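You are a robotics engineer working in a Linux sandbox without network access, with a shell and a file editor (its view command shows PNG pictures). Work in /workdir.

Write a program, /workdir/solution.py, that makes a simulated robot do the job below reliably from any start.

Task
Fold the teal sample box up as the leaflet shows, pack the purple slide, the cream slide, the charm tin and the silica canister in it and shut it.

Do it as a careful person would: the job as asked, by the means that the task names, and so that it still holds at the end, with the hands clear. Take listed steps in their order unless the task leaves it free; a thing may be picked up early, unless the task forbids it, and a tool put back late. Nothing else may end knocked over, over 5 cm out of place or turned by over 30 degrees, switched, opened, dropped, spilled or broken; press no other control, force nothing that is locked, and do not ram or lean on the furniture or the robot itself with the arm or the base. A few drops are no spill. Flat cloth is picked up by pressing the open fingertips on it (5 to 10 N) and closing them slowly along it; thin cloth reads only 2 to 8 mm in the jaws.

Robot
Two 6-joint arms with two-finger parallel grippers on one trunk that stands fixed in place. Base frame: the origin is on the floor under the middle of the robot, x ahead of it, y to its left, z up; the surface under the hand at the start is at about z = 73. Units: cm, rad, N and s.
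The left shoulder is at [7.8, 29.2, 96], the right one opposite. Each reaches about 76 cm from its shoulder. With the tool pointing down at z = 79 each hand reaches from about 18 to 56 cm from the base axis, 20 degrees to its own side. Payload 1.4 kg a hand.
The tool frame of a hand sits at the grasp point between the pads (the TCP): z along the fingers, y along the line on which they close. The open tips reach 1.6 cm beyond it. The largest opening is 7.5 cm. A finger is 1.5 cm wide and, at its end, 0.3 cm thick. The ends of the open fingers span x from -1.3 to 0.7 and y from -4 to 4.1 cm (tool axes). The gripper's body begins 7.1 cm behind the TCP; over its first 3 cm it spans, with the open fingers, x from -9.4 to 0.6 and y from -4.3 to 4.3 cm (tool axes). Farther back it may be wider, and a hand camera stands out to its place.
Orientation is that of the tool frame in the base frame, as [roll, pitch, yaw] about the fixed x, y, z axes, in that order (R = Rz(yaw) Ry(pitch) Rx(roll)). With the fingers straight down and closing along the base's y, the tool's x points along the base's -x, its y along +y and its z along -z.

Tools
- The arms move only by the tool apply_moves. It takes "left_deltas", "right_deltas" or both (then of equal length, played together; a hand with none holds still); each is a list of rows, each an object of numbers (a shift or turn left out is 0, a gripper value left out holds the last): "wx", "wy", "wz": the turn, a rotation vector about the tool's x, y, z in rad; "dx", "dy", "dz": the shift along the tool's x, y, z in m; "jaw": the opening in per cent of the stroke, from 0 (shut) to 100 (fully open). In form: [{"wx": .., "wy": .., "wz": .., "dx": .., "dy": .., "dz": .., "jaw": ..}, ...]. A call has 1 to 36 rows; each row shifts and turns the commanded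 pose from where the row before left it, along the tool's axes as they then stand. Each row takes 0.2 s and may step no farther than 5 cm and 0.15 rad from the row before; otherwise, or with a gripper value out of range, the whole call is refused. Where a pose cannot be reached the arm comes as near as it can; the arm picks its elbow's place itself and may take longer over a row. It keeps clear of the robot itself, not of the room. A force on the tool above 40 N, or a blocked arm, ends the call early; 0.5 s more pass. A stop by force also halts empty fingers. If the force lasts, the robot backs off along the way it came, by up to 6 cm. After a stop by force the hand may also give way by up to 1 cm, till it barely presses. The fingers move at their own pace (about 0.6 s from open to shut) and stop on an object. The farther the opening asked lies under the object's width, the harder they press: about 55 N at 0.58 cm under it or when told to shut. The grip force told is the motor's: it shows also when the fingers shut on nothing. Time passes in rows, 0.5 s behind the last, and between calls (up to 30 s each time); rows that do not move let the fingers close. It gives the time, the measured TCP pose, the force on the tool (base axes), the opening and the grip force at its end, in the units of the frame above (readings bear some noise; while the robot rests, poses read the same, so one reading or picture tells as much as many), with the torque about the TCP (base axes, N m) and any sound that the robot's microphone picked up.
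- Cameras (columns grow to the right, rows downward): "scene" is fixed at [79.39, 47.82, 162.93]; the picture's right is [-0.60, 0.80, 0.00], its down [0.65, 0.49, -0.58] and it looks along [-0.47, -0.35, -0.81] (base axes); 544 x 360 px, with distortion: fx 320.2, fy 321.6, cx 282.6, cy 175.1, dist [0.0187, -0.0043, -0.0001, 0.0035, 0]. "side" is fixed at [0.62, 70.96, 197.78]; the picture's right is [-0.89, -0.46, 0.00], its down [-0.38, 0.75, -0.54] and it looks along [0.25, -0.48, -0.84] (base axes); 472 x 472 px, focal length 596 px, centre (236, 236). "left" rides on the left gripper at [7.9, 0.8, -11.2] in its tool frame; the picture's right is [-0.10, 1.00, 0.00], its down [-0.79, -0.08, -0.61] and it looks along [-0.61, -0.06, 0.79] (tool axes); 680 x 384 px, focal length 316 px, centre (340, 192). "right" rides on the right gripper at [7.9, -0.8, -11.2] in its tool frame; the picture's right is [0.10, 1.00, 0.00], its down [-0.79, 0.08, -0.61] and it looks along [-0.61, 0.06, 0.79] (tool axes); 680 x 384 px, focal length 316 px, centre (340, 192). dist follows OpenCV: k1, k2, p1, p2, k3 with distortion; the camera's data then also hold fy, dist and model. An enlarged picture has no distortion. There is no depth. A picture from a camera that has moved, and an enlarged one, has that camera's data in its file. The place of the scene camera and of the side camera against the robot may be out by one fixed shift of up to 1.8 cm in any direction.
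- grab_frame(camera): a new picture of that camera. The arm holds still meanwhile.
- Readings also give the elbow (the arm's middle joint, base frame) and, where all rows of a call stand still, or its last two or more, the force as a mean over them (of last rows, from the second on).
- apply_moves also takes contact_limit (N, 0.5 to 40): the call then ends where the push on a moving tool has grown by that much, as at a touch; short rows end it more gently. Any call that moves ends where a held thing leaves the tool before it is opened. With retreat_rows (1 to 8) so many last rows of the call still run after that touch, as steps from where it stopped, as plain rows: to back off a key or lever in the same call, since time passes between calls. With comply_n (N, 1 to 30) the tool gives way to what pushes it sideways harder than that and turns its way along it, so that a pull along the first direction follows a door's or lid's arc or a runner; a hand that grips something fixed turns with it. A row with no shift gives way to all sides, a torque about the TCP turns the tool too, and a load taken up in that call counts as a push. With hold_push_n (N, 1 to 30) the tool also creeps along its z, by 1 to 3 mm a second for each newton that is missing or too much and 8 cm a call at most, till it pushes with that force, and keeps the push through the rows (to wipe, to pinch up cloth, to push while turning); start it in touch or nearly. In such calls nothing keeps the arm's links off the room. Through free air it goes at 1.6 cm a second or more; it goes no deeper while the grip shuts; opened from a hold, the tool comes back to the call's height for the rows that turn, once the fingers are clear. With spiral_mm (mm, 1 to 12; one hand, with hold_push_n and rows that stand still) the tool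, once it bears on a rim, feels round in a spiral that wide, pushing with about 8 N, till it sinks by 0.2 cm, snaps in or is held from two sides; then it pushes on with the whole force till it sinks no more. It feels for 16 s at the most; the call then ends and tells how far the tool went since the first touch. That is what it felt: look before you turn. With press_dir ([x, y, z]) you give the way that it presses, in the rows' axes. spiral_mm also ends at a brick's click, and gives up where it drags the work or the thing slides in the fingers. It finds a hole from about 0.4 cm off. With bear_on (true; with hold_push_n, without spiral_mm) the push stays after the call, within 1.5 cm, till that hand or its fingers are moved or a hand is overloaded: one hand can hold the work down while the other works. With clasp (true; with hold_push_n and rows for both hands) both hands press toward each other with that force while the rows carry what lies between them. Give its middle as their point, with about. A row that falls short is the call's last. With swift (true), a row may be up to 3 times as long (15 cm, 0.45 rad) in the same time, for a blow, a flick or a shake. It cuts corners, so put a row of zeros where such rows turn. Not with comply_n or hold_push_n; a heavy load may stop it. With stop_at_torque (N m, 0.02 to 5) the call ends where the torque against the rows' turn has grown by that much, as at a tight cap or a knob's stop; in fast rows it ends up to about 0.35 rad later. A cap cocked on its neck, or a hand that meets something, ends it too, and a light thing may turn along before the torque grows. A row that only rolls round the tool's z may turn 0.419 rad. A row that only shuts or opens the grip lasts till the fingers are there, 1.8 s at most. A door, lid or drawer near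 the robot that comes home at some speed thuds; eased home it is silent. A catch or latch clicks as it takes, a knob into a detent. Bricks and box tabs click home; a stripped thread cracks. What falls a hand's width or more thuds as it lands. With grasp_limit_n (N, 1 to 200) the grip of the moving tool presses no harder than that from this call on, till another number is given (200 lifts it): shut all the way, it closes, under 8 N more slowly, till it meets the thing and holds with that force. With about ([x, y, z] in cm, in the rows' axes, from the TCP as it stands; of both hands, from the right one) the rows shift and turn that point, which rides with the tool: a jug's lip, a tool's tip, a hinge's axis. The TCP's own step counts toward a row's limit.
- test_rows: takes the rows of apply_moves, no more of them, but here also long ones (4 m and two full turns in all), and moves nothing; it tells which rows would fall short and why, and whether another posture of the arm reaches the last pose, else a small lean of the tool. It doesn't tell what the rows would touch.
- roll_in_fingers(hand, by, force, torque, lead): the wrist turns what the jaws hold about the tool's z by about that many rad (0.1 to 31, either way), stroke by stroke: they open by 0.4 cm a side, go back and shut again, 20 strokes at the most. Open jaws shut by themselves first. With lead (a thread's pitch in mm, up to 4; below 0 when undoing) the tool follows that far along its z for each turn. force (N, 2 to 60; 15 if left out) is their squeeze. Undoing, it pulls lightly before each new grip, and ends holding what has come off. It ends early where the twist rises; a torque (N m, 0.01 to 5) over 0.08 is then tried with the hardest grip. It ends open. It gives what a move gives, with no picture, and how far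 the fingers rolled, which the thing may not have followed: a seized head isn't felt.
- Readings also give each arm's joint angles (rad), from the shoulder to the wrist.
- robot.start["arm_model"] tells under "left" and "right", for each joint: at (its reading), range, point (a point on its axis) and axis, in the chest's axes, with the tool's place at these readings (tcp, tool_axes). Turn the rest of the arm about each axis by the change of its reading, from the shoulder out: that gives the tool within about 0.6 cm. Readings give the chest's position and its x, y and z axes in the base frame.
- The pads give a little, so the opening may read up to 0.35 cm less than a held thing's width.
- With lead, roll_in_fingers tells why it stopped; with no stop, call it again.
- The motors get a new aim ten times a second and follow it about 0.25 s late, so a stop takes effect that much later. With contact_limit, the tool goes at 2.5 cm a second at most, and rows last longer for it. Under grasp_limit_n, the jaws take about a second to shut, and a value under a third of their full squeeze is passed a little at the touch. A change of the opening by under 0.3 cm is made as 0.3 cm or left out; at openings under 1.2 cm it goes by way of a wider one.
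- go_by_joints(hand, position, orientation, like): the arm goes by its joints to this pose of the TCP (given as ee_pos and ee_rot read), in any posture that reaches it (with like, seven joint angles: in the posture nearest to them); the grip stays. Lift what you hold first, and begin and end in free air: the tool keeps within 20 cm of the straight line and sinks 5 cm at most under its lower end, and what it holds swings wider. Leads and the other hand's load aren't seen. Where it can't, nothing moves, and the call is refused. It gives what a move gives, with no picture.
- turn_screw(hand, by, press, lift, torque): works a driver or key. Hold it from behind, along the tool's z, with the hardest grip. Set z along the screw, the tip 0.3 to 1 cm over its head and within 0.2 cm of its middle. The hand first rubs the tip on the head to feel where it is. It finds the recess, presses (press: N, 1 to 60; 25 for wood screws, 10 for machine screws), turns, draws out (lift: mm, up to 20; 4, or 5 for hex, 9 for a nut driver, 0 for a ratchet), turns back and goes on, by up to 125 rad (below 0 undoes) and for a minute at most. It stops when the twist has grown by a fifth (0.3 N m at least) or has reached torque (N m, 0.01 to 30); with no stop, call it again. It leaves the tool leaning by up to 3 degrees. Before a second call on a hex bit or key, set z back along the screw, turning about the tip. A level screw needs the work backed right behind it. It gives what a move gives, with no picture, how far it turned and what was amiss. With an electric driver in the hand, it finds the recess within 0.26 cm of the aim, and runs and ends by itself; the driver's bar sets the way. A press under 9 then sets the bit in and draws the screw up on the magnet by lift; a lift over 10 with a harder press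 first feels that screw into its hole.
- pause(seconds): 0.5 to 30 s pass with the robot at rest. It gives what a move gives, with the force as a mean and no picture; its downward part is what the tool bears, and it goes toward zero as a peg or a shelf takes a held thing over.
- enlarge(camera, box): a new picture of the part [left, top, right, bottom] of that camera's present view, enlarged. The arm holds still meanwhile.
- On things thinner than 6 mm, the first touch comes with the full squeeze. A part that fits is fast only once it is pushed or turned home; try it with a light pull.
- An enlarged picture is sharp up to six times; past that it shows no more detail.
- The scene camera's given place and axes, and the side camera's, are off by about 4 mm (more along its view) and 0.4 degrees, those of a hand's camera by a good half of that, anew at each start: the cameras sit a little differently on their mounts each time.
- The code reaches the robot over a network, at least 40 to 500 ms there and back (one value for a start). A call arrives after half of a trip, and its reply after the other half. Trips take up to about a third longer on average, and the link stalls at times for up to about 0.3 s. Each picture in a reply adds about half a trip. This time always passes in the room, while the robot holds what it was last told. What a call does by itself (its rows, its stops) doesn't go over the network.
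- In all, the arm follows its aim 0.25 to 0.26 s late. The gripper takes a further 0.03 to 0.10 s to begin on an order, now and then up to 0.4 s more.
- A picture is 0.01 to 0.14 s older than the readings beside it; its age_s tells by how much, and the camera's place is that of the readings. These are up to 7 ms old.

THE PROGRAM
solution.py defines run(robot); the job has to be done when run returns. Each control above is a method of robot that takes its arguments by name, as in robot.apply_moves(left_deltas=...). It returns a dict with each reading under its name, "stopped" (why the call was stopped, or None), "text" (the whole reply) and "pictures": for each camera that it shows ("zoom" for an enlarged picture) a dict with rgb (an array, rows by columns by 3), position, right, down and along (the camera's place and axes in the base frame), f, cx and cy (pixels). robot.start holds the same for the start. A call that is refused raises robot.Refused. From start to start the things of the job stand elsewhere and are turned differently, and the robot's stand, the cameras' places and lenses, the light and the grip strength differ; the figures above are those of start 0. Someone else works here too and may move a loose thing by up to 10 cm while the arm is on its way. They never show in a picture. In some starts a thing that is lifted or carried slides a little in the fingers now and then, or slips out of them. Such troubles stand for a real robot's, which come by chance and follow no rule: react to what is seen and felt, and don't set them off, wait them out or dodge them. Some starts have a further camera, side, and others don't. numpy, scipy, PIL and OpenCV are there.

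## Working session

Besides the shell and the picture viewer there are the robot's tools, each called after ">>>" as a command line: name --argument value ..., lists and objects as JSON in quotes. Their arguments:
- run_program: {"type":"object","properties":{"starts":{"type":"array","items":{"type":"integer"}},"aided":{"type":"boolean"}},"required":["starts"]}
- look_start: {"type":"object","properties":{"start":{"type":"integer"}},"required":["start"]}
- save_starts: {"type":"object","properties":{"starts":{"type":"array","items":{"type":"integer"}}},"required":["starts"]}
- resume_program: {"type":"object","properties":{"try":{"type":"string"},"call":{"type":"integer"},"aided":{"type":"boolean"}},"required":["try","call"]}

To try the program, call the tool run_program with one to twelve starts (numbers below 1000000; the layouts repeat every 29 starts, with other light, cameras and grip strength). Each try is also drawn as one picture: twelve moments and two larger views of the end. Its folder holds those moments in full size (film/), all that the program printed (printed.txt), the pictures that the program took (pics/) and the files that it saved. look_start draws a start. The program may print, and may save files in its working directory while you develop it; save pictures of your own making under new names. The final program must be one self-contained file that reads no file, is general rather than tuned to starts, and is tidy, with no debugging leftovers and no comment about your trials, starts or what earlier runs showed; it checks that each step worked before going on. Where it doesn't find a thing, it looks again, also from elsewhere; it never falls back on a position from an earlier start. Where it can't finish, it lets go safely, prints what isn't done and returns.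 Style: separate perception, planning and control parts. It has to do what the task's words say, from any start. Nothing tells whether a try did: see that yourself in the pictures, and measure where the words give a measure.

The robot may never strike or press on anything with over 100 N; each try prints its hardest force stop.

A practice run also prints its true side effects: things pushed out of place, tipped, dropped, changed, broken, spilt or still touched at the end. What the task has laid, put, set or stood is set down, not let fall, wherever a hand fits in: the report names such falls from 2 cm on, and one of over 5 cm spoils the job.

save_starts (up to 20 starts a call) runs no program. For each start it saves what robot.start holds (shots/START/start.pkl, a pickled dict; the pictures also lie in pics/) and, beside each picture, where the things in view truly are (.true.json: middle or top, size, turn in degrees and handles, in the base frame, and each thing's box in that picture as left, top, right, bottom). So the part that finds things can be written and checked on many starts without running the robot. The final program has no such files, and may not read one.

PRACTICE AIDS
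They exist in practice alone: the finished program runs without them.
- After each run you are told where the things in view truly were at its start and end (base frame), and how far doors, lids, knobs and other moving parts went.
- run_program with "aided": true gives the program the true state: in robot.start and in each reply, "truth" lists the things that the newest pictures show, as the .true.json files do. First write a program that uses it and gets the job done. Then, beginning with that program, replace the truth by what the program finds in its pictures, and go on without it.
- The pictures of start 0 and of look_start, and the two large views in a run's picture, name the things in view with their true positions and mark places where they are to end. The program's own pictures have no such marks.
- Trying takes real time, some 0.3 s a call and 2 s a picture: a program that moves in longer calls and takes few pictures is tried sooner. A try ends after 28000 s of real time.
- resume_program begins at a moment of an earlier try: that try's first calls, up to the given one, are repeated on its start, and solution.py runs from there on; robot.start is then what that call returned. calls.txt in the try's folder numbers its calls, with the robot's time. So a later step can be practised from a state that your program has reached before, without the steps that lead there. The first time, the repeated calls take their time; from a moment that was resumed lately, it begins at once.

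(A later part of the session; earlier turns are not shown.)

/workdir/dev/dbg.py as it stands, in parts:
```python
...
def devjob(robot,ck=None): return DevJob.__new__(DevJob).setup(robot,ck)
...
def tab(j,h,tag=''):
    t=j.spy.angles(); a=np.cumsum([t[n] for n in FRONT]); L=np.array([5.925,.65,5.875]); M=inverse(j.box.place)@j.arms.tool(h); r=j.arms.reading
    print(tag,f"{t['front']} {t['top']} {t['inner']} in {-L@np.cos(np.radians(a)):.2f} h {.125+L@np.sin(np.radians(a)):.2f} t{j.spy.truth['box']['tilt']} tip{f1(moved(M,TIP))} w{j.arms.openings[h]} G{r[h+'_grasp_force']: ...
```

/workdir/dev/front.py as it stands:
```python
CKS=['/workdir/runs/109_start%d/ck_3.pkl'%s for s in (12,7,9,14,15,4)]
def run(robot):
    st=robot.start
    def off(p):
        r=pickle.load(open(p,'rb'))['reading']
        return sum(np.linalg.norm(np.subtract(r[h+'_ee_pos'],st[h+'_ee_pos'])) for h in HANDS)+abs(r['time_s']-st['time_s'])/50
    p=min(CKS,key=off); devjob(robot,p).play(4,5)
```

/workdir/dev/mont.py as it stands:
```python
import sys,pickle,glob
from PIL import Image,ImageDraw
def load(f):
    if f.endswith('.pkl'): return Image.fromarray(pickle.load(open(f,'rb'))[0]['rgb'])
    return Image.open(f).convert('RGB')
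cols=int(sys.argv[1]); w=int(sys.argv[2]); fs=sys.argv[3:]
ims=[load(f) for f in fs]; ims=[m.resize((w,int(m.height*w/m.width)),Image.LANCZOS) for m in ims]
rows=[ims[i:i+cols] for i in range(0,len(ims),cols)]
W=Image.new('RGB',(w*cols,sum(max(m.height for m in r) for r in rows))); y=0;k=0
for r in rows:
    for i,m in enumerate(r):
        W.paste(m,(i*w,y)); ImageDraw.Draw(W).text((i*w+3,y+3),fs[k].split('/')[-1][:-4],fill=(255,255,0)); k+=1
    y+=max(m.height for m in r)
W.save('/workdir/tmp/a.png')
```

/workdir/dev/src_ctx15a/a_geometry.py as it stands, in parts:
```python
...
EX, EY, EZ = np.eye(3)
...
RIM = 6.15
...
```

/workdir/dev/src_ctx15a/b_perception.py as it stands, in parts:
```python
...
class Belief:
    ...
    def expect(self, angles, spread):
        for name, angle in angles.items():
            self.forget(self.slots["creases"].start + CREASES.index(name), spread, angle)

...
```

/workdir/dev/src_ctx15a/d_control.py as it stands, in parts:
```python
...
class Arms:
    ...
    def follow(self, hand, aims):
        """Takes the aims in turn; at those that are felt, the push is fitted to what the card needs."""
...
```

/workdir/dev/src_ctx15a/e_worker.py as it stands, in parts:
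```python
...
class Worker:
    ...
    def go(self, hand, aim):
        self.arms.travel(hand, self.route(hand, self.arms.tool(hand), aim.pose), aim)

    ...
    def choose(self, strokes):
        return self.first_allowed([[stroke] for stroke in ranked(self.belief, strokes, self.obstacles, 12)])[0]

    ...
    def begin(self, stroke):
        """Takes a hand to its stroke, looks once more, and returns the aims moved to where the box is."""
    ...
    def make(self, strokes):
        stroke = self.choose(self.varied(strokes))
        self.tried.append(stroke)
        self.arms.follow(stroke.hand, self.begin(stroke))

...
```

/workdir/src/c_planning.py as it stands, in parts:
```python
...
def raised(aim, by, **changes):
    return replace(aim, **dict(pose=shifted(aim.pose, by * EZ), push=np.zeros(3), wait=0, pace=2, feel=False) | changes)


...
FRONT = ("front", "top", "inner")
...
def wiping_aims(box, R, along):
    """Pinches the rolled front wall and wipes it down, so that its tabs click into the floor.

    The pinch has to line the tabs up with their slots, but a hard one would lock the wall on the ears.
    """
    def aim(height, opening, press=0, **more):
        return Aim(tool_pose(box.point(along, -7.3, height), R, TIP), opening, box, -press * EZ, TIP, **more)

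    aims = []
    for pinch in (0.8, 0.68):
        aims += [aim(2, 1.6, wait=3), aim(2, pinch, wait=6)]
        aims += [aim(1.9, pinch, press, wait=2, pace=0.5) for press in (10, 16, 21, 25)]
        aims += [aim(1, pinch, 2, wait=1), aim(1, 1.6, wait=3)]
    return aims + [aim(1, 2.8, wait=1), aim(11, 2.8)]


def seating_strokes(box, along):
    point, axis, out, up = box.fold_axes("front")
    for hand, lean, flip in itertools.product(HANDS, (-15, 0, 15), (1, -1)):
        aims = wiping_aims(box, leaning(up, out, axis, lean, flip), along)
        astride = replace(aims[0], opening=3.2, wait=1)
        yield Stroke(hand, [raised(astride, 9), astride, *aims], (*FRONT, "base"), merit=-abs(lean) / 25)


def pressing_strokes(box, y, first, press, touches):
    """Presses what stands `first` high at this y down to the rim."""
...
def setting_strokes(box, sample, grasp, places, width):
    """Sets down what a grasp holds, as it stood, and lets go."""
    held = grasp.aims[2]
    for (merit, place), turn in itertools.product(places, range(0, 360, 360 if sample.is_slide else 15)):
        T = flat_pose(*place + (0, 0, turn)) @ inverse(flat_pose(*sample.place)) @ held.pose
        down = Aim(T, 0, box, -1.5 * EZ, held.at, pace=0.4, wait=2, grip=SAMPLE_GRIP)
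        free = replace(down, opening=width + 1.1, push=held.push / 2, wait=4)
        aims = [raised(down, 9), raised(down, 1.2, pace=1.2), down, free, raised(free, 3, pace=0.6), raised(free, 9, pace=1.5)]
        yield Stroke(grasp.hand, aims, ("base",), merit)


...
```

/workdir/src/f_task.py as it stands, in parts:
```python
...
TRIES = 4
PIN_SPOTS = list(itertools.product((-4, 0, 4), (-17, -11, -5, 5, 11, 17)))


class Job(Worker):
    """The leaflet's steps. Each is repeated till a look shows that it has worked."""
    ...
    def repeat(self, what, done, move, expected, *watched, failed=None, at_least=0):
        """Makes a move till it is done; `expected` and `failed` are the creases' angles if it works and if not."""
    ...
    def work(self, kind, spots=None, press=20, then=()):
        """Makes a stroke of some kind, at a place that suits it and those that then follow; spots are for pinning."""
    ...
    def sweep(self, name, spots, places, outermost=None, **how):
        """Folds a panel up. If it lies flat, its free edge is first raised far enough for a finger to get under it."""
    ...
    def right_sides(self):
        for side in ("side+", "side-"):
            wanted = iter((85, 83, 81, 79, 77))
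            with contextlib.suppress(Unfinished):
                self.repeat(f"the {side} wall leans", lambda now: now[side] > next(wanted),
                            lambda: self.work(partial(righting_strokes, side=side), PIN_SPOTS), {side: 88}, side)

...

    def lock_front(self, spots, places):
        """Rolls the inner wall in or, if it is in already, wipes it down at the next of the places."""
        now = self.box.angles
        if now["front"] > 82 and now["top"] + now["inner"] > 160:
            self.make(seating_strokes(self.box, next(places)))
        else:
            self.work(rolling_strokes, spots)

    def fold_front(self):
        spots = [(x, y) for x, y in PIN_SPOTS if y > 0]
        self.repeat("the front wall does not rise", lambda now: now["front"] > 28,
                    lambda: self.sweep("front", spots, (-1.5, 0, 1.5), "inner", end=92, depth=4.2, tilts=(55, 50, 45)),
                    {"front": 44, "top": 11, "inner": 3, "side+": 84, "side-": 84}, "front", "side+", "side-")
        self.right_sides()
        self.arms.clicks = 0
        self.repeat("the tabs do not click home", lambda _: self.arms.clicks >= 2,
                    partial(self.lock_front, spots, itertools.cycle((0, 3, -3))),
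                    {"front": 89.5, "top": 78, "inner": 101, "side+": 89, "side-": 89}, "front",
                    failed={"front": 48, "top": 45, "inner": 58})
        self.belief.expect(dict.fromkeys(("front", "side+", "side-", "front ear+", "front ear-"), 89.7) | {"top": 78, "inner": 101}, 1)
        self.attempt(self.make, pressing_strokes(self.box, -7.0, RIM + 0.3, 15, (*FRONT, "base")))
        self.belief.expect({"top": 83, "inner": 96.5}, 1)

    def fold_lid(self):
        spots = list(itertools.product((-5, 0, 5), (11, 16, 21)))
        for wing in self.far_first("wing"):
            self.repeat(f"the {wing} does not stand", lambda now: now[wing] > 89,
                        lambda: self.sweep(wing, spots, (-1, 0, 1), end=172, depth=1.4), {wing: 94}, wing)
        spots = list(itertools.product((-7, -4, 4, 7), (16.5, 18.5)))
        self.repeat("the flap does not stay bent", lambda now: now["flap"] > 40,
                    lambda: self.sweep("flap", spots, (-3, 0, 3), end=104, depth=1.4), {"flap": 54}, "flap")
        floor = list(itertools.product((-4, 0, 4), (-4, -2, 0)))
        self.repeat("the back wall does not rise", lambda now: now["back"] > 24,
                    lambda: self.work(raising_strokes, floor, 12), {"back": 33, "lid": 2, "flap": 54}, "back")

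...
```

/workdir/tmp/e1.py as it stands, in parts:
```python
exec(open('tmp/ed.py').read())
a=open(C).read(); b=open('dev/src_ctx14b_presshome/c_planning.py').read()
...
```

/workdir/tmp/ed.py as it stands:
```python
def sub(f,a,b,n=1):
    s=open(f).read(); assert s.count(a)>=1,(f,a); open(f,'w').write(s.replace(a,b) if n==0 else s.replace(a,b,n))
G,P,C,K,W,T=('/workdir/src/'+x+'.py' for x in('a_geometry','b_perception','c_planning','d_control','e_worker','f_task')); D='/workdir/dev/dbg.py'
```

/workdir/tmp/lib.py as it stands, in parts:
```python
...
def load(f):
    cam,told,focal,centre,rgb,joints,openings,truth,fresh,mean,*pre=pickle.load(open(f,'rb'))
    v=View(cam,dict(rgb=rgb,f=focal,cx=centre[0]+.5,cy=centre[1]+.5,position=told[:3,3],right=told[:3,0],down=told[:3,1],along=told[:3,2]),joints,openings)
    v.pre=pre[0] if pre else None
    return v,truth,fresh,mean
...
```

```bash
cd /workdir && awk '/TRY the tabs/{f=1} f' runs/112_start4/log.txt | awk '/^[0-9]+ apply/{l=$0; getline n; print l " ||" n; next} /BEGIN|TRY|LOOK/{print}' | sed -E "s/apply_moves \[[^]]*\]//; s/s\+=.*\|\|/|/; s/None//; s/\?//g; s/front=//; s/top=//; s/inner=//; s/\[\] //; s/  +/ /g; s/## //" | cut -c1-190; python3 dev/mont.py 2 680 runs/109_start15/v479_left.jpg runs/109_start15/v484_left.jpg runs/109_start15/v488_left.jpg runs/109_start15/v501_left.jpg
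```

```text
300 TRY the tabs do not click home ('front',) 1
301 [39.0 6.7 180.0] 42 11 8 | l gap 0.1 1d F[2.1 0.2 0.8] w7.46 | r gap 0.4 1d F[1.1 -0.0 0.3] w7.47
302 [39.0 6.7 180.0] 42 11 8 | l gap 0.1 1d F[0.5 -0.4 -0.2] w6.16 | r gap 0.4 1d F[1.2 -0.1 0.0] w7.47
303 BEGIN right m=0.00 p=[0.1 10.9 1.9] z=[0.13 -0.23 -0.97] x=[0.47 -0.84 0.26]
304 [39.0 6.7 180.0] 42 11 8 | l gap 0.1 1d F[0.8 0.1 0.0] w6.16 | r gap 0.3 0d F[0.1 -0.3 0.9] w5.97
305 LOOK right 0.78 n73 err[-0.9 0.2 0.8] 
306 [39.0 6.7 180.0] 42 11 8 | l gap 0.1 1d F[0.2 0.8 -0.8] w6.16 | r gap 7.5 12d F[-1.4 -1.2 21.4] w5.95
306 BEGIN left m=-0.07 p=[1.6 -15.9 8.9] z=[0.00 0.67 -0.74] x=[1.00 -0.00 0.00]
307 [39.0 6.7 180.0] 42 10 8 | l gap 0.5 1d F[0.0 0.3 1.2] w0.0 | r gap 7.5 12d F[-1.5 -1.2 21.3] w5.95
308 LOOK left 0.96 n108 err[-1.0 0.1 0.8] 
309 [39.0 6.7 180.0] 91 64 20 | l gap 1.3 1d F[2.4 1.6 4.3] w4.91 | r gap 7.5 12d F[-1.2 -1.7 21.8] w5.95
310 [39.0 6.7 180.0] 91 71 24 | l gap 1.7 1d F[1.8 3.0 6.3] w4.9 | r gap 7.5 12d F[-2.5 -2.6 21.8] w5.95
311 [39.0 6.7 180.0] 91 70 37 | l gap 2.1 1d F[-1.7 4.0 7.6] w4.59 | r gap 7.5 12d F[-2.0 -0.9 20.7] w5.95
312 [39.0 6.7 180.0] 90 90 36 | l gap 1.7 1d F[0.5 2.2 5.1] w4.19 | r gap 7.5 12d F[-2.4 -2.9 22.3] w5.95
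313 [39.0 6.7 180.0] t1 90 72 108 back=1 | l gap 0.2 0d F[-0.9 -0.4 -0.6] w0.88 | r gap 7.5 12d F[-2.0 -1.6 20.7] w5.95
314 [39.0 6.7 180.0] 90 75 104 | l gap 0.2 1d F[3.7 -2.7 -1.6] w1.58 | r gap 7.5 12d F[-1.4 -1.5 20.9] w5.95
315 [39.0 6.7 180.0] 90 76 104 | l gap 1.8 1d F[2.3 -1.6 7.0] w0.86 | r gap 7.5 12d F[-2.3 -2.0 22.2] w5.95
316 [39.0 6.8 180.0] 90 76 103 | l gap 0.3 1d F[-0.7 0.5 -1.9] w2.77 | r gap 7.5 12d F[-1.3 -0.8 21.0] w5.95
317 [39.0 6.8 180.0] 90 76 103 | l gap 0.2 1d F[1.3 -0.2 -0.1] w7.5 | r gap 7.5 12d F[-1.7 -1.8 21.2] w5.95
318 [39.0 6.8 180.0] 90 77 102 | l gap 0.2 1d F[0.3 -0.3 0.6] w7.5 | r gap 0.6 0d F[0.1 -0.2 -0.2] w5.97
319 [39.0 6.8 180.0] 90 77 102 | l gap 0.2 1d F[1.1 0.2 0.5] w7.5 | r gap 0.7 0d F[1.9 -0.2 0.5] w7.47
320 [39.0 6.8 180.0] 90 77 102 | l gap 0.2 1d F[0.9 -0.1 0.0] w7.5 | r gap 0.1 0d F[2.0 -0.2 0.6] w7.47
322 [39.0 6.8 180.0] 90 77 102 | l gap 0.3 1d F[-1.9 1.3 -0.3] w7.5 | r gap 0.1 0d F[1.1 0.0 0.2] w7.47
323 LOOK left 0.93 n179 err[-0.7 -0.2 0.9] top82/77 fe+95/90 fe-96/90
323 TRY the tabs do not click home ('front',) 2
324 BEGIN left m=-0.40 p=[0.0 -7.3 3.6] z=[0.00 0.00 -1.00] x=[1.00 0.00 0.00]
325 [39.0 6.8 180.0] 90 77 102 | l gap 0.2 1d F[-3.5 1.3 -0.2] w3.25 | r gap 0.1 0d F[1.0 -0.0 0.2] w7.47
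326 LOOK left 0.85 n154 err[-0.8 0.0 1.1] top83/77 fe+95/90 fe-96/90
327 [39.0 6.7 -180.0] 90 77 103 | l gap 4.1 3d F[-0.5 -0.6 19.1] w0.9 | r gap 0.1 0d F[1.9 -0.4 0.2] w7.47
328 [39.0 6.8 -180.0] 90 78 102 | l gap 1.9 2d F[-1.5 0.9 9.0] w0.86 | r gap 0.1 0d F[0.8 -0.7 -0.2] w7.47
329 [39.1 6.8 -180.0] 90 78 101 | l gap 0.4 0d F[-2.1 0.9 -1.5] w2.77 | r gap 0.1 0d F[0.2 0.6 0.5] w7.47
330 [39.1 6.8 -180.0] 90 78 101 | l gap 0.4 0d F[0.3 -0.4 -1.7] w2.77 | r gap 0.1 0d F[0.7 -0.1 1.1] w7.47
332 [39.1 6.8 -180.0] 90 78 101 | l gap 0.3 1d F[3.1 -1.6 0.2] w7.49 | r gap 0.1 0d F[0.7 0.1 0.2] w7.47
333 LOOK left 0.92 n177 err[-0.8 -0.1 1.4] top82/78 inner105/101 fe+95/90 fe-96/90
333 TRY the tabs do not click home ('front',) 3
334 BEGIN left m=-0.40 p=[3.0 -7.3 3.6] z=[0.00 0.00 -1.00] x=[1.00 0.00 0.00]
335 [39.1 6.8 -180.0] 90 78 101 | l gap 0.1 1d F[0.2 -0.4 0.2] w3.17 | r gap 0.2 0d F[0.6 -0.0 0.2] w7.47
336 LOOK left 0.87 n170 err[-0.9 0.1 1.6] top83/78 inner104/101 fe+95/90 fe-96/90
337 ['heard: click, click'] [39.1 6.7 -179.0] 90 80 100 | l gap 3.6 3d F[-2.1 0.6 16.8] w0.93 | r gap 0.2 0d F[0.4 -0.3 0.2] w7.47
338 [39.2 7.0 -179.0] 90 82 98 | l gap 1.8 2d F[1.4 -0.9 10.0] w0.86 | r gap 0.2 0d F[0.9 0.2 -0.8] w7.47
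339 [39.2 7.0 -179.0] 90 81 98 | l gap 0.4 1d F[0.5 -0.9 -0.8] w2.77 | r gap 0.2 0d F[0.6 0.2 -1.0] w7.47
341 [39.2 7.0 -179.0] 90 81 98 | l gap 0.2 1d F[0.3 -0.0 -0.1] w7.46 | r gap 0.2 0d F[0.1 0.1 0.0] w7.47
342 LOOK left 0.92 n178 err[-0.7 -0.2 1.0] inner105/98 fe+95/90 fe-96/90
343 BEGIN left m=0.00 p=[-0.0 -7.0 7.8] z=[0.00 0.00 -1.00] x=[-0.00 -1.00 0.00]
344 [39.2 7.0 -179.0] 90 81 98 | l gap 0.6 2d F[-0.3 0.0 0.7] w2.02 | r gap 0.2 0d F[0.4 0.1 -0.0] w7.47
345 [39.2 7.0 -179.0] 90 81 98 | l gap 0.2 0d F[-0.7 0.7 0.7] w2.02 | r gap 0.2 0d F[0.5 -0.1 -0.2] w7.47
346 LOOK left 0.97 n173 err[-0.8 -0.3 1.0] top78/81 inner101/98
347 [39.2 7.0 -179.0] 90 85 94 | l gap 0.8 1d F[2.0 -1.0 -1.4] w2.02 | r gap 0.2 0d F[0.0 -0.5 -0.5] w7.47
348 [39.2 7.0 -179.0] 90 85 94 | l gap 0.8 1d F[0.5 0.2 -2.1] w2.02 | r gap 0.2 0d F[1.0 -0.4 0.2] w7.47
349 [39.2 7.0 -179.0] 90 85 94 | l gap 0.5 1d F[1.0 -0.1 -0.2] w7.46 | r gap 0.2 0d F[0.5 -0.0 0.0] w7.47
```

View /workdir/tmp/a.png

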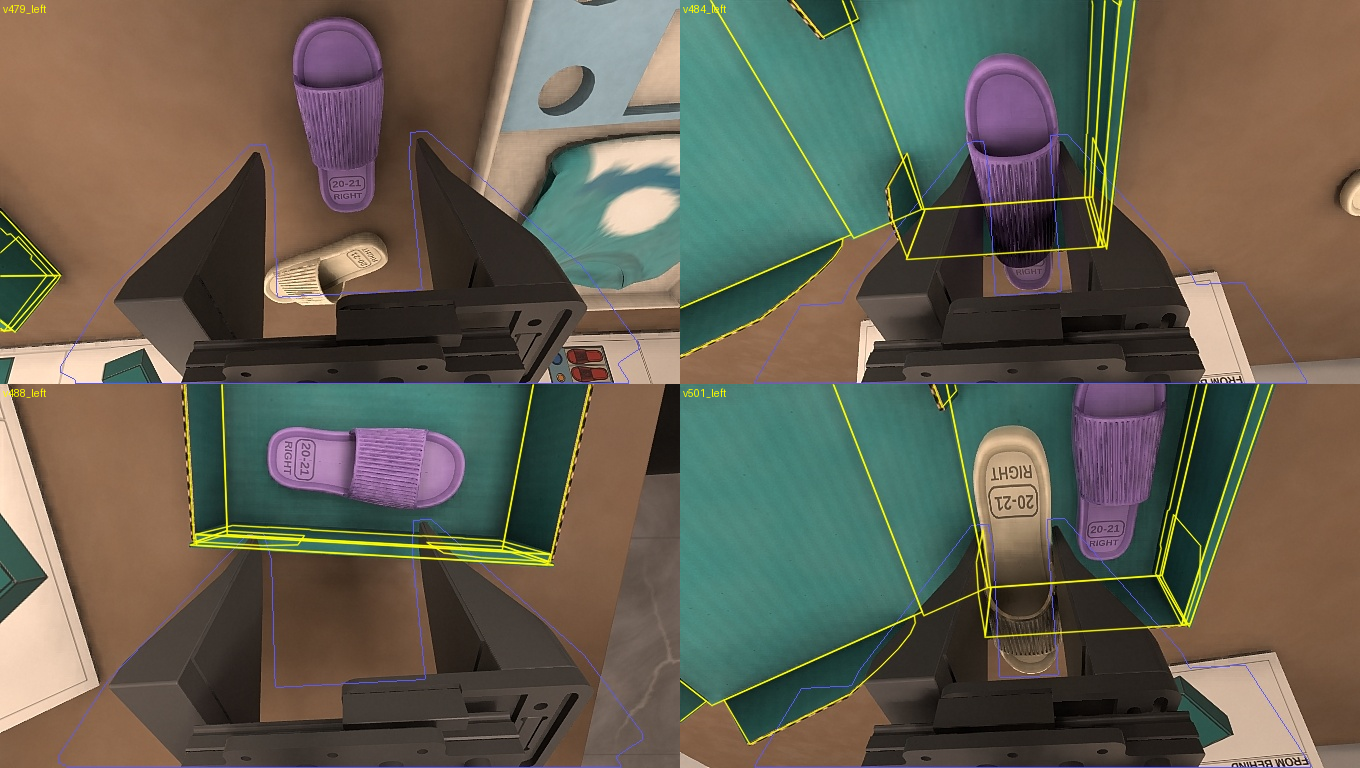

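```bash
cd /workdir && ls runs/112_start4/ck* && cat > dev/t3.py <<'E'
def run(robot):
    j=devjob(robot,'/workdir/runs/112_start4/ck_c323_3.pkl'); j.arms.clicks=0
    st=j.choose(s for s in pressing_strokes(j.box,-7.0,RIM+.3,15,(*FRONT,'base')) if s.merit==0); aims=j.begin(st); h=st.hand
    j.arms.follow(h,aims[:2]); tab(j,h,'above')
    for p in (5,10,15,20,25,29):
        j.arms.follow(h,[replace(aims[3],push=-p*EZ)]); tab(j,h,f'P{p}')
        if j.arms.clicks: break
    j.arms.follow(h,aims[4:]); tab(j,h,'off')
E
./mk.sh dev/t3.py; diff dev/src_ctx14a/c_planning.py dev/src_ctx14b_presshome/c_planning.py | head -80
```

```text
runs/112_start4/ck_4.pkl
runs/112_start4/ck_c266_3.pkl
runs/112_start4/ck_c300_3.pkl
runs/112_start4/ck_c323_3.pkl
runs/112_start4/ck_c333_3.pkl
32a33
>     holds_on: bool = False  # whether it ends with the card in its fingers instead
436c437
<     A wall that has sprung back from this is taken between both fingers from the start.
---
>     A wall that has sprung back from this is raised by the trailing finger alone.
445c446
<         def aim(angles, tilt, push=0.0, pull=0.0, opening=None, aside=np.zeros(3), **more):
---
>         def bending(angles, tilt, push=0.0, pull=0.0, opening=None, aside=np.zeros(3), **more):
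459a461,469
>         def astride(angles, tilt, opening, height, press=0.0, push=0.0, off=0.0, pace=0.6, **more):
>             """The trailing fingertip meets the front wall at this height; the leading one is beyond the fold."""
>             shape, R = box.folded(dict(zip(FRONT, angles))), rotation(axis, -tilt) @ upright
>             at = np.array([lowest_corner(R), -leading * opening / 2, FINGER_TIP])
>             target = shape.point(-along, -HALF_WIDTH - CARD / 2 - height, -off, "front")
>             force = push * shape.direction(EZ, "front") - press * up
>             return Aim(tool_pose(target, R, at), opening, shape, force, at * (1, press == 0, 1), pace, **more)
> 
>         shut = (90, 90, 90)
461c471
<             ready = aim(first, 42, opening=0, aside=2 * out)
---
>             ready = bending(first, 42, opening=0, aside=2 * out)
463c473
<             aims += [aim((front, first[1] + 6 * share, first[2] + 6 * share), 42, 1.2 * share, opening=0)
---
>             aims += [bending((front, first[1] + 6 * share, first[2] + 6 * share), 42, 1.2 * share, opening=0)
465,467c475,478
<             aims += [aim((93, 22, 12), 35, 2.5, 0.5, 0), aim((93, 38, 13), 28, 2.5, 0.5, 2),
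<                      aim((93, 54, 13), 20, 2.6, 0.7, 5), aim((93, 70, 13), 14, 2.8, 1, 6.2)]
<             aims += [aim((91, 80, inner), tilt, 5, 1.5, pace=0.6, feel=True) for inner, tilt in ((18, 10), (30, 6), (45, 3))]
---
>             aims += [bending((93, 22, 12), 35, 2.5, 0.5, 0), bending((93, 38, 13), 28, 2.5, 0.5, 2),
>                      bending((93, 54, 13), 20, 2.6, 0.7, 5), bending((93, 70, 13), 14, 2.8, 1, 6.2)]
>             aims += [bending((91, 80, inner), tilt, 5, 1.5, pace=0.6, feel=True) for inner, tilt in ((18, 10), (30, 6), (45, 3))]
>             aims += [astride(shut, 0, 3.9, 1.5, 7)]
469,483c480,490
<             course = np.linspace(first, (91, 76, max(first[2], 50)), 6)
<             ready = aim(first, 96 - first[0], opening=7.2)
<             aims = [replace(ready, pose=shifted(ready.pose, -back * ready.pose[:3, 2])) for back in (6, 1)]
<             aims += [aim(angles, 94 - angles[0], 0.8 * i, 0.25 * i, pace=0.6) for i, angles in enumerate(course)]
<         shut = box.folded(dict.fromkeys(FRONT, 90))
< 
<         def astride(height, opening, press=0, **more):
<             at = np.array([lowest_corner(upright), -leading * opening / 2, FINGER_TIP])
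<             target = box.point(-along, -HALF_WIDTH - CARD / 2, CARD + height)
<             return Aim(tool_pose(target, upright, at), opening, shut, -press * up, at * (1, 0, 1), **more)
< 
<         aims += [astride(1.5, 3.9, 7, pace=0.6), astride(0, 3.6, 9, pace=0.6, wait=1), astride(0.3, 3.6, wait=1),
<                  replace(astride(0.3, 0.9, wait=8, grip=25), opening=0), astride(0.3, 1.3, wait=3)]
<         yield Stroke(hand, aims + wiping_aims(shut, upright, -along, 1.3, 7), (*FRONT, "base"),
<                      merit=-abs(lean) / 100 - abs(along) / 30)
---
>             ready = astride(first, 50, 7.2, 4.7, off=1)
>             aims = [replace(ready, pose=shifted(ready.pose, -5 * ready.pose[:3, 2])), ready]
>             aims += [astride((front, *first[1:]), tilt, 7.2, 4.7, push=push)
>                      for front, tilt, push in np.linspace((first[0], 50, 0), (91, 41, 2.5), 5)]
>             aims += [astride((91, *first[1:]), 41, opening, 4.7, push=2.5) for opening in np.linspace(6.4, 2.7, 6)]
>             aims += [astride(shut, 30, 2.1, 4.6, 8), astride(shut, 18, 1.8, 4, 11, wait=1), astride(shut, 8, 1.8, 3, 11, wait=1),
>                      astride(shut, 0, 2.6, 1.5, 9)]
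>         aims += [astride(shut, 0, 3.6, 0, 9, wait=1), astride(shut, 0, 3.6, 0.3, wait=1),
>                  replace(astride(shut, 0, 0.9, 0.3, wait=8, grip=25, pace=1), opening=0), astride(shut, 0, 1.3, 0.3, wait=3)]
>         yield Stroke(hand, aims + wiping_aims(aims[-1].box, upright, -along, 1.3, 7), (*FRONT, "base"),
>                      merit=-abs(lean) / 100 - abs(along) / 30, holds_on=True)
487c494
<     """Pinches the rolled front wall and wipes it down till its tabs click into the floor.
---
>     """Pinches the rolled front wall and wipes it down so that its tabs click into the floor; the pinch stays.
489c496
<     The pinch is light: it has to line the tabs up with their slots, but a hard one would lock the wall on the ears.
---
>     It is light: it has to line the tabs up with their slots, but a hard one would lock the wall on the ears.
496c503
<     return aims + [aim(0.8, 0, 3, wait=1, grip=grip), aim(0.8, 2.8, wait=3), aim(11, 2.8)]
---
>     return aims + [aim(0.8, 0, 3, wait=1, grip=grip)]
503c510,523
<         yield Stroke(hand, [raised(aims[0], 8), *aims], (*FRONT, "base"), merit=-abs(lean) / 40)
---
```

>>> resume_program --try "112_start4" --call 323 --aided true

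```text
start 4: the program ran to its end; ended at 908 s after 6 calls; force stops 0; side effects: none; picture: runs/113_start4/film.png
truly, at the start (base frame, cm): teal sample box middle [41.2, 5.8, 73.1], turned -179.0 degrees; purple slide middle [29.1, 44.7, 75.2], turned -108.0 degrees; teal sample box inside top [41.2, 5.6, 73.3], turned -179.0 degrees; cream slide middle [52.5, 45.4, 75.2], turned 34.0 degrees; charm tin middle [26.9, -25.5, 74.1], turned 13.0 degrees; silica canister middle [43.0, -36.8, 74.5], turned 57.0 degrees; teal sample box inner wall middle [41.0, 22.9, 73.1], turned to -0.0 degrees (shut 90.0, open 0.0); teal sample box right front ear middle [27.5, 15.8, 73.1], turned to -0.0 degrees (shut 90.0, open 0.0); teal sample box wall top middle [41.0, 19.7, 73.1], turned to -0.0 degrees (shut 90.0, open 0.0); teal sample box front wall middle [41.1, 16.4, 73.1], turned to -0.0 degrees (shut 90.0, open 0.0); teal sample box right side middle [27.6, 5.6, 73.1], turned to 0.0 degrees (shut 90.0, open 0.0); teal sample box right back ear middle [27.8, -4.7, 73.1], turned to 0.0 degrees (shut 90.0, open 0.0); teal sample box right lid wing middle [29.1, -15.5, 73.1], turned to 0.0 degrees (shut 90.0, open 0.0); teal sample box left front ear middle [54.7, 16.2, 73.1], turned to -0.0 degrees (shut 90.0, open 0.0); teal sample box back wall middle [41.4, -4.8, 73.1], turned to -0.0 degrees (shut 90.0, open 0.0); teal sample box lid middle [41.5, -14.9, 73.1], turned to -0.0 degrees (shut 90.0, open 0.0)
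truly, at the end (base frame, cm): teal sample box middle [39.0, 6.8, 73.1], turned 180.0 degrees; purple slide middle [29.1, 44.7, 75.2], turned -108.0 degrees; teal sample box inside top [39.0, 6.6, 73.3], turned 180.0 degrees; cream slide middle [52.5, 45.4, 75.2], turned 34.0 degrees; charm tin middle [26.9, -35.9, 74.1], turned 12.0 degrees; silica canister middle [43.0, -36.8, 74.5], turned 57.0 degrees; teal sample box wall top middle [39.0, 14.1, 79.1], turned to 80.4 degrees (shut 90.0, open 0.0); teal sample box inner wall middle [39.0, 13.7, 76.3], turned to 98.8 degrees (shut 90.0, open 0.0); teal sample box front wall middle [39.0, 14.4, 76.1], turned to 89.6 degrees (shut 90.0, open 0.0); teal sample box left front ear middle [46.7, 14.1, 76.1], turned to 89.6 degrees (shut 90.0, open 0.0); teal sample box right front ear middle [31.2, 14.1, 76.2], turned to 89.6 degrees (shut 90.0, open 0.0); teal sample box left side middle [49.6, 6.7, 76.1], turned to 90.1 degrees (shut 90.0, open 0.0); teal sample box right side middle [28.3, 6.8, 76.1], turned to 88.7 degrees (shut 90.0, open 0.0); teal sample box right back ear middle [31.2, -0.4, 76.2], turned to 93.4 degrees (shut 90.0, open 0.0); teal sample box left back ear middle [46.7, -0.6, 76.1], turned to 89.7 degrees (shut 90.0, open 0.0); teal sample box back wall middle [39.0, -3.9, 73.1], turned to 0.0 degrees (shut 90.0, open 0.0)
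truly, parts that move: teal sample box inner wall turns from 90 (shut) to 0 (open) degrees: -0 at the start, -0 to 108.4 on the way, 98.8 at the end; teal sample box right front ear turns from 90 (shut) to 0 (open) degrees: -0 at the start, -0 to 97.1 on the way, 89.6 at the end; teal sample box wall top turns from 90 (shut) to 0 (open) degrees: -0 at the start, -0.1 to 90 on the way, 80.4 at the end; teal sample box front wall turns from 90 (shut) to 0 (open) degrees: -0 at the start, -0.2 to 90.7 on the way, 89.6 at the end; teal sample box right side turns from 90 (shut) to 0 (open) degrees: 0 at the start, 0 to 89.3 on the way, 88.7 at the end; teal sample box right back ear turns from 90 (shut) to 0 (open) degrees: 0 at the start, 0 to 93.7 on the way, 93.4 at the end; teal sample box right lid wing turns from 90 (shut) to 0 (open) degrees: 0 at the start, 0 to 0.2 on the way, 0.2 at the end; teal sample box left front ear turns from 90 (shut) to 0 (open) degrees: -0 at the start, -0 to 99.5 on the way, 89.6 at the end
above 89.7 76.6 102.5 in 0.72 h 0.33 t0 tip[-0.1 -7.1 7.6] w1.98 G0 F-0 c0 
P5 89.6 80.4 98.8 in 0.72 h 0.29 t0 tip[0.2 -7.2 6.2] w1.98 G0 F6 c2 
off 89.6 80.4 98.8 in 0.72 h 0.29 t0 tip[-0.0 -7.2 11.2] w1.98 G0 F0 c2
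```

```bash
cd /workdir && python3 - <<'E'
exec(open('tmp/ed.py').read())
s=open(T).read(); a=s.index('    def lock_front'); b=s.index('    def fold_lid')
s=s[:a]+'''    def lock_front(self, spots, places):
        """Rolls the inner wall in and presses it home; if its tabs miss their slots, it is wiped down once more."""
        def press():
            self.make(pressing_strokes(self.box, -7.0, RIM + 0.3, 15, (*FRONT, "base")))

        self.repeat("the inner wall springs out", lambda now: now["front"] > 82 and now["top"] + now["inner"] > 160,
                    lambda: self.work(rolling_strokes, spots), ROLLED, "front", failed=SPRUNG)
        press()
        if self.arms.clicks < 2:
            self.make(seating_strokes(self.box, next(places)))
            press()

    def fold_front(self):
        spots = [(x, y) for x, y in PIN_SPOTS if y > 0]
        self.repeat("the front wall does not rise", lambda now: now["front"] > 28,
                    lambda: self.sweep("front", spots, (-1.5, 0, 1.5), "inner", end=92, depth=4.2, tilts=(55, 50, 45)),
                    {"front": 44, "top": 11, "inner": 3, "side+": 84, "side-": 84}, "front", "side+", "side-")
        self.right_sides()
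        self.arms.clicks = 0
        self.repeat("the tabs do not click home", lambda _: self.arms.clicks >= 2,
                    partial(self.lock_front, spots, itertools.cycle((0, 3, -3))), ROLLED, "front", failed=SPRUNG)
        self.belief.expect(dict.fromkeys(("front", "side+", "side-", "front ear+", "front ear-"), 89.7) | {"top": 84, "inner": 95.5}, 1)

'''+s[b:]
s=s.replace('''(-17, -11, -5, 5, 11, 17)))
''','''(-17, -11, -5, 5, 11, 17)))
ROLLED = {"front": 89.5, "top": 80, "inner": 99, "side+": 89, "side-": 89}
SPRUNG = {"front": 48, "top": 45, "inner": 58}
''')
open(T,'w').write(s)
sub(C,'so that its tabs click into the floor.','so that its tabs find their slots in the floor.')
E
./mk.sh dev/front.py; sed -n 255,305p src/a_geometry.py
```

```text
# ======================================================================================================

def sole(*stations):
    """A piece of a slide's sole, from its (y, left edge, right edge) at some stations."""
    return np.array([(x, y, z) for y, *edges in stations for x in edges for z in (0.2, 1.5)])


def disc(radius, z):
    return np.array([(radius * cos(angle), radius * sin(angle), z) for angle in range(0, 360, 20)])


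SLIDE = [sole((-6.7, -0.4, 0.4), (-6.3, -1.35, 1.3), (-5.5, -1.8, 1.8), (-4.2, -1.95, 1.9), (-2, -1.85, 1.95)),
         sole((-2, -1.85, 1.95), (0, -2.0, 2.15), (2, -2.35, 2.55)),
         sole((2, -2.35, 2.55), (4.2, -2.3, 2.5), (5.5, -1.9, 2.0), (6.3, -1.3, 1.2), (6.7, -0.2, 0.2)),
         np.array([(half * cos(angle), y, 1.5 + rise * sin(angle))
                   for y, half, rise in ((-1.15, 2.2, 2.8), (3.7, 2.5, 1.1)) for angle in range(0, 181, 30)])]
TIN, CANISTER = ([np.vstack([disc(radius, 0), disc(radius, height)])] for radius, height in ((1.75, 2.2), (1.2, 3.0)))


@dataclass
class Sample:
    name: str
    parts: list
    radius: float  # round its spine
    slot: tuple  # its place in the box: toward the robot, and toward the lid
    place: np.ndarray = None  # x, y, yaw

    @property
    def is_slide(self):
        return self.parts is SLIDE

    def at(self, place):
        return replace(self, place=np.array(place, float))

    def spine(self):
        return moved(flat_pose(*self.place), np.outer(np.linspace(-4.3, 4.3, 5) * self.is_slide, EY))

    def room(self, points):
        """Its least distance from points, seen from above."""
        return np.linalg.norm(self.spine()[:, None, :2] - points[:, :2], axis=-1).min(initial=99) - self.radius

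    def distance(self, sample):
        return np.linalg.norm(self.place[:2] - sample.place[:2])

    def cloud(self):
        points = np.vstack(self.parts)
        return moved(flat_pose(*self.place), np.vstack([points, points * (0.5, 0.8, 1)]))


SAMPLES = [Sample("purple slide", SLIDE, 2.4, (-2.3, -2.1)), Sample("cream slide", SLIDE, 2.4, (-2.3, 4.0)),
           Sample("charm tin", TIN, 1.75, (7.3, -2.0)), Sample("silica canister", CANISTER, 1.2, (7.5, 3.0))]
```

>>> resume_program --try "109_start7" --call 290 --aided true

```text
start 7: the program ran to its end; ended at 1022 s after 67 calls; force stops 1, the hardest at 40 N; side effects: none; picture: runs/114_start7/film.png
truly, at the start (base frame, cm): teal sample box middle [51.7, 7.7, 73.1], turned 160.0 degrees; purple slide middle [67.1, 48.0, 75.2], turned -82.0 degrees; teal sample box inside top [51.6, 7.5, 73.3], turned 160.0 degrees; cream slide middle [45.1, 38.8, 75.2], turned 104.0 degrees; charm tin middle [67.9, -30.0, 74.1], turned -22.0 degrees; silica canister middle [55.0, -36.5, 74.5], turned -144.0 degrees; teal sample box lid flap middle [41.5, -20.9, 73.1], turned to -0.0 degrees (shut 90.0, open 0.0); teal sample box right front ear middle [42.3, 21.9, 73.1], turned to -0.0 degrees (shut 90.0, open 0.0); teal sample box lid middle [44.7, -11.9, 73.1], turned to 0.0 degrees (shut 90.0, open 0.0); teal sample box left lid wing middle [56.4, -16.4, 73.1], turned to 0.0 degrees (shut 90.0, open 0.0)
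truly, at the end (base frame, cm): teal sample box middle [42.9, 6.0, 73.2], turned -180.0 degrees; purple slide middle [67.1, 48.0, 75.2], turned -82.0 degrees; teal sample box inside top [42.9, 5.9, 73.3], turned -180.0 degrees; cream slide middle [47.0, 44.3, 75.2], turned 89.0 degrees; charm tin middle [67.9, -30.0, 74.1], turned -22.0 degrees; silica canister middle [55.0, -36.5, 74.5], turned -144.0 degrees; teal sample box lid flap middle [43.1, -24.3, 73.2], turned to 0.1 degrees (shut 90.0, open 0.0); teal sample box wall top middle [42.9, 13.4, 79.1], turned to 87.0 degrees (shut 90.0, open 0.0); teal sample box right front ear middle [35.1, 13.3, 76.1], turned to 89.6 degrees (shut 90.0, open 0.0); teal sample box front wall middle [42.9, 13.7, 76.1], turned to 89.5 degrees (shut 90.0, open 0.0); teal sample box inner wall middle [42.9, 13.0, 76.2], turned to 92.3 degrees (shut 90.0, open 0.0); teal sample box right lid wing middle [30.6, -15.1, 73.2], turned to 0.1 degrees (shut 90.0, open 0.0); teal sample box lid middle [43.0, -14.7, 73.1], turned to 0.0 degrees (shut 90.0, open 0.0); teal sample box left front ear middle [50.6, 13.4, 76.1], turned to 89.6 degrees (shut 90.0, open 0.0); teal sample box right side middle [32.2, 6.0, 76.1], turned to 89.5 degrees (shut 90.0, open 0.0); teal sample box left lid wing middle [55.5, -15.0, 73.2], turned to 0.2 degrees (shut 90.0, open 0.0)
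truly, parts that move: teal sample box lid flap turns from 90 (shut) to 0 (open) degrees: -0 at the start, -0 to 0.2 on the way, 0.1 at the end; teal sample box right front ear turns from 90 (shut) to 0 (open) degrees: -0 at the start, -11.6 to 172 on the way, 89.6 at the end; teal sample box lid turns from 90 (shut) to 0 (open) degrees: 0 at the start, -0.2 to 4.5 on the way, 0 at the end; teal sample box left lid wing turns from 90 (shut) to 0 (open) degrees: 0 at the start, 0 to 0.2 on the way, 0.2 at the end; teal sample box right lid wing turns from 90 (shut) to 0 (open) degrees: 0 at the start, 0 to 0.2 on the way, 0.1 at the end; teal sample box right side turns from 90 (shut) to 0 (open) degrees: 0 at the start, 0 to 138.4 on the way, 89.5 at the end; teal sample box right back ear turns from 90 (shut) to 0 (open) degrees: 0 at the start, -11.7 to 172 on the way, 93.8 at the end; teal sample box back wall turns from 90 (shut) to 0 (open) degrees: -0 at the start, -0.1 to 0.9 on the way, -0 at the end
4 c356 inner=6 front=43 front=89 front=89
END [42.9 6.0 -180.0] front=90 top=87 inner=92 s+=90 s-=90? fe+=90 fe-=90 be+=94? be-=93? purp[-24.2 -42.0 2.2] crea[-4.1 -38.3 2.2] char[-25.0 36.0 1.1] sili[-12.1 42.5 1.5]
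```

```bash
cd /workdir && cat tmp/lib.py | head -30; python3 - <<'E'
import pickle,glob
for f in ('v479_left','v484_left','v488_left','v495_left','v501_left','v505_left'):
    v=pickle.load(open(f'/workdir/runs/109_start15/{f}.vw','rb')); t=v[7]
    for n in ('purple slide','cream slide'):
        if n in v[8]: print(f,n,{k:t[n][k] for k in t[n] if k in('centre','yaw','tilt','size')})
E
sed -n 480,488p runs/109_start15/calls.txt | cut -c1-300
```

```text
import sys,glob,pickle,time
exec(''.join(open(f).read() for f in sorted(glob.glob('/workdir/src/[a-z]_*.py'))+['/workdir/dev/dbg.py']))
def start(s): return pickle.load(open(f'/workdir/shots/{s}/start.pkl','rb'))
sys.path.insert(0,'/workdir/tmp'); from lay import truth as true_things
def load(f):
    cam,told,focal,centre,rgb,joints,openings,truth,fresh,mean,*pre=pickle.load(open(f,'rb'))
    v=View(cam,dict(rgb=rgb,f=focal,cx=centre[0]+.5,cy=centre[1]+.5,position=told[:3,3],right=told[:3,0],down=told[:3,1],along=told[:3,2]),joints,openings)
    v.pre=pre[0] if pre else None
    return v,truth,fresh,mean
def views(folder,own=True):
    """views located with the belief at the time (own) or after the survey"""
    ck=pickle.load(open(folder+'/ck_survey.pkl','rb')); b=Belief(start(0)); b.arms={h:Kinematics(ck['start'],h) for h in HANDS}; out=[]
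    for f in sorted(glob.glob(folder+'/v*.vw')):
        v,t,fr,mean=load(f); v.n=int(f.split('/v')[-1][:3]); b.mean=(mean if own or v.n>ck['n'] else ck['mean']).copy(); b.last_joints=dict(v.joints); b.locate(v); hide_arms(v,b); v.truth=t; v.box=b.box; v.survey=v.n<=ck['n']; out.append(v)
    return out
def grid(ims,cols,out='/workdir/tmp/a.png'):
    ims=list(ims)
    while len(ims)%cols: ims.append(0*ims[0])
    cv2.imwrite(out,np.vstack([np.hstack(ims[i:i+cols]) for i in range(0,len(ims),cols)])[...,::-1])
def replay(f):
    """belief before this view, and the view"""
    import os
    j=offjob(sorted(glob.glob(os.path.dirname(f)+'/ck_*.pkl') or ['/workdir/runs/084_start4/ck_0.pkl'])[0]); v,t,fr,mean=load(f); b=j.belief
    if v.pre: b.mean,b.cov,b.last_joints=v.pre
    else: b.mean=mean
    v.truth=t; v.true={k:t[n]['now'] for k,n in TRUE_NAMES.items() if n in t}; return b,v
def marked(v,box,k=2,reach=3):
    im=cv2.resize(v.rgb,None,fx=k,fy=k,interpolation=cv2.INTER_CUBIC); e=outline(v,box); o,f=edge_offsets(v,e,reach)
    for p,oo,ff in zip(v.pixels(e.points),o,f): cv2.circle(im,tuple(int(t) for t in (p+.5)*k),2,(0,255,0) if ff and abs(oo)<1.6 else (255,255,0) if ff else (255,0,0),-1)
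    return im
v479_left purple slide {'centre': [40.4, 44.0, 75.2], 'size': [5.3, 13.4, 4.4], 'yaw': 89.0, 'tilt': 0}
v479_left cream slide {'centre': [55.2, 40.8, 75.2], 'size': [5.3, 13.4, 4.4], 'yaw': -151.0, 'tilt': 0}
v484_left purple slide {'centre': [46.1, 8.6, 84.0], 'size': [5.3, 13.4, 4.4], 'yaw': 85.0, 'tilt': 2}
v484_left cream slide {'centre': [55.2, 40.8, 75.2], 'size': [5.3, 13.4, 4.4], 'yaw': -151.0, 'tilt': 0}
v488_left purple slide {'centre': [44.3, 8.8, 75.5], 'size': [5.3, 13.4, 4.4], 'yaw': 84.0, 'tilt': 0}
v488_left cream slide {'centre': [55.2, 40.8, 75.2], 'size': [5.3, 13.4, 4.4], 'yaw': -151.0, 'tilt': 0}
v495_left purple slide {'centre': [44.3, 8.8, 75.5], 'size': [5.3, 13.4, 4.4], 'yaw': 84.0, 'tilt': 0}
v495_left cream slide {'centre': [55.2, 40.8, 75.2], 'size': [5.3, 13.4, 4.4], 'yaw': -151.0, 'tilt': 0}
v501_left purple slide {'centre': [44.3, 8.8, 75.5], 'size': [5.3, 13.4, 4.4], 'yaw': 84.0, 'tilt': 0}
v501_left cream slide {'centre': [45.4, 2.7, 84.3], 'size': [5.3, 13.4, 4.4], 'yaw': -95.0, 'tilt': 1}
v505_left purple slide {'centre': [44.5, 8.6, 75.5], 'size': [5.3, 13.4, 4.4], 'yaw': 83.0, 'tilt': 0}
v505_left cream slide {'centre': [45.6, 2.5, 75.5], 'size': [5.3, 13.4, 4.4], 'yaw': -96.0, 'tilt': 0}
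480 1334.0 s apply_moves
481 1339.2 s apply_moves
482 1341.1 s apply_moves
483 1345.6 s apply_moves
484 1345.7 s grab_frame
485 1352.6 s apply_moves
486 1352.8 s test_rows
487 1357.3 s apply_moves
488 1357.4 s grab_frame
```

```bash
cd /workdir && python3 - <<'E'
exec(open('tmp/ed.py').read())
sub(C,'''        aims = [raised(down, 9), raised(down, 1.2, pace=1.2), down, free, raised(free, 3, pace=0.6), raised(free, 9, pace=1.5)]
''','''        aims = [raised(down, 9), raised(down, 1.2, pace=1.2), down, free]
        aims += [raised(free, rise, opening=width + spare, pace=pace) for rise, spare, pace in ((0.9, 1.8, 0.3), (3, 2.3, 0.6), (9, 2.3, 1.5))]
''')
sub(C,'"""Sets down what a grasp holds, as it stood, and lets go."""','"""Sets down what a grasp holds, as it stood, and lets go; the fingers open further as they rise between the walls."""')
E
for r in 109_start7 109_start9 109_start15 105_start13 105_start0 105_start5 105_start8 105_start10 109_start12 109_start14; do echo "== $r"; grep -B7 -A1 -E "^[0-9]+ apply.*(blocked|force)" runs/$r/log.txt | grep -v -E "LOOK" | sed -E "s/apply_moves \[[^]]*\]//; s/(s\+|front)=.*//" | grep -E -A1 "BEGIN|stopped" | grep -v '^--' | cut -c1-330; done
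```

```text
== 109_start7
86  stopped in row 7 (left hand): the force on the tool passed its limit at 40 N (the readings are from after the stop); the commanded pose is now the measured one [] [39.3 6.1 178.0] s-=12
      l gap 12.5 14d F[0.5 -0.3 0.8] w6.61 | r gap 0.2 1d F[0.8 0.0 0.7] w7.5
381  stopped in row 11 (right hand): the arm was blocked (hand on something outside); the commanded pose is now the measured one [] [43.0 5.9 180.0] 
      l gap 0.2 1d F[0.9 0.3 0.2] w7.5 | r gap 11.1 20d F[1.5 0.3 14.3] w1.54
== 109_start9
405  stopped in row 10 (right hand): the arm was blocked (hand on something outside); the commanded pose is now the measured one [] [44.4 6.6 179.0] 
      l gap 0.4 0d F[0.9 0.3 0.2] w7.48 | r gap 11.4 21d F[3.9 1.2 10.7] w0.0
619 ## BEGIN left m=0.00 p=[0.0 -3.0 7.8] z=[0.00 0.00 -1.00] x=[-0.00 -1.00 0.00]
620  None [] [44.0 6.3 177.0] 
622  stopped in row 19 (left hand): the force on the tool passed its limit at 40 N (the readings are from after the stop); the commanded pose is now the measured one [] [44.0 6.3 177.0] 
      l gap 3.6 1d F[1.4 0.5 -0.1] w1.98 | r gap 0.5 0d F[0.9 0.4 0.8] w7.5
== 109_start15
348  stopped in row 11 (right hand): the arm was blocked (hand on something outside); the commanded pose is now the measured one [] [43.7 6.7 176.0] 
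      l gap 0.2 0d F[0.7 0.3 0.0] w7.49 | r gap 11.4 21d F[2.4 1.1 12.1] w0.0
== 105_start13
113 ## BEGIN left m=0.00 p=[-13.5 -5.1 1.7] z=[0.03 0.00 -1.00] x=[0.00 -1.00 -0.00]
114  None [] [37.2 6.7 177.0] 
117  stopped in row 14 (left hand): the force on the tool passed its limit at 40 N (the readings are from after the stop); the commanded pose is now the measured one [] [37.2 6.7 177.0] 
      l gap 9.6 12d F[-0.7 0.3 2.1] w6.34 | r gap 0.3 0d F[-0.5 0.1 -0.7] w7.49
== 105_start0
== 105_start5
374  stopped in row 11 (right hand): the arm was blocked (hand on something outside); the commanded pose is now the measured one [] [44.2 6.9 179.0] 
      l gap 0.2 1d F[1.1 0.0 0.1] w7.46 | r gap 12.5 22d F[1.4 0.8 15.5] w2.62
422 ## BEGIN right m=-0.10 p=[11.5 23.3 3.1] z=[-0.30 -0.49 -0.82] x=[0.17 -0.87 0.46]
423  None [] [44.3 6.9 179.0] 
425  stopped in row 8 (right hand): the force on the tool passed its limit at 40 N (the readings are from after the stop); the commanded pose is now the measured one [] [44.3 6.9 179.0] 
      l gap 8.9 12d F[0.9 -0.8 0.9] w5.98 | r gap 8.4 4d F[-0.5 0.6 0.3] w7.46
== 105_start8
== 105_start10
== 109_start12
== 109_start14
```

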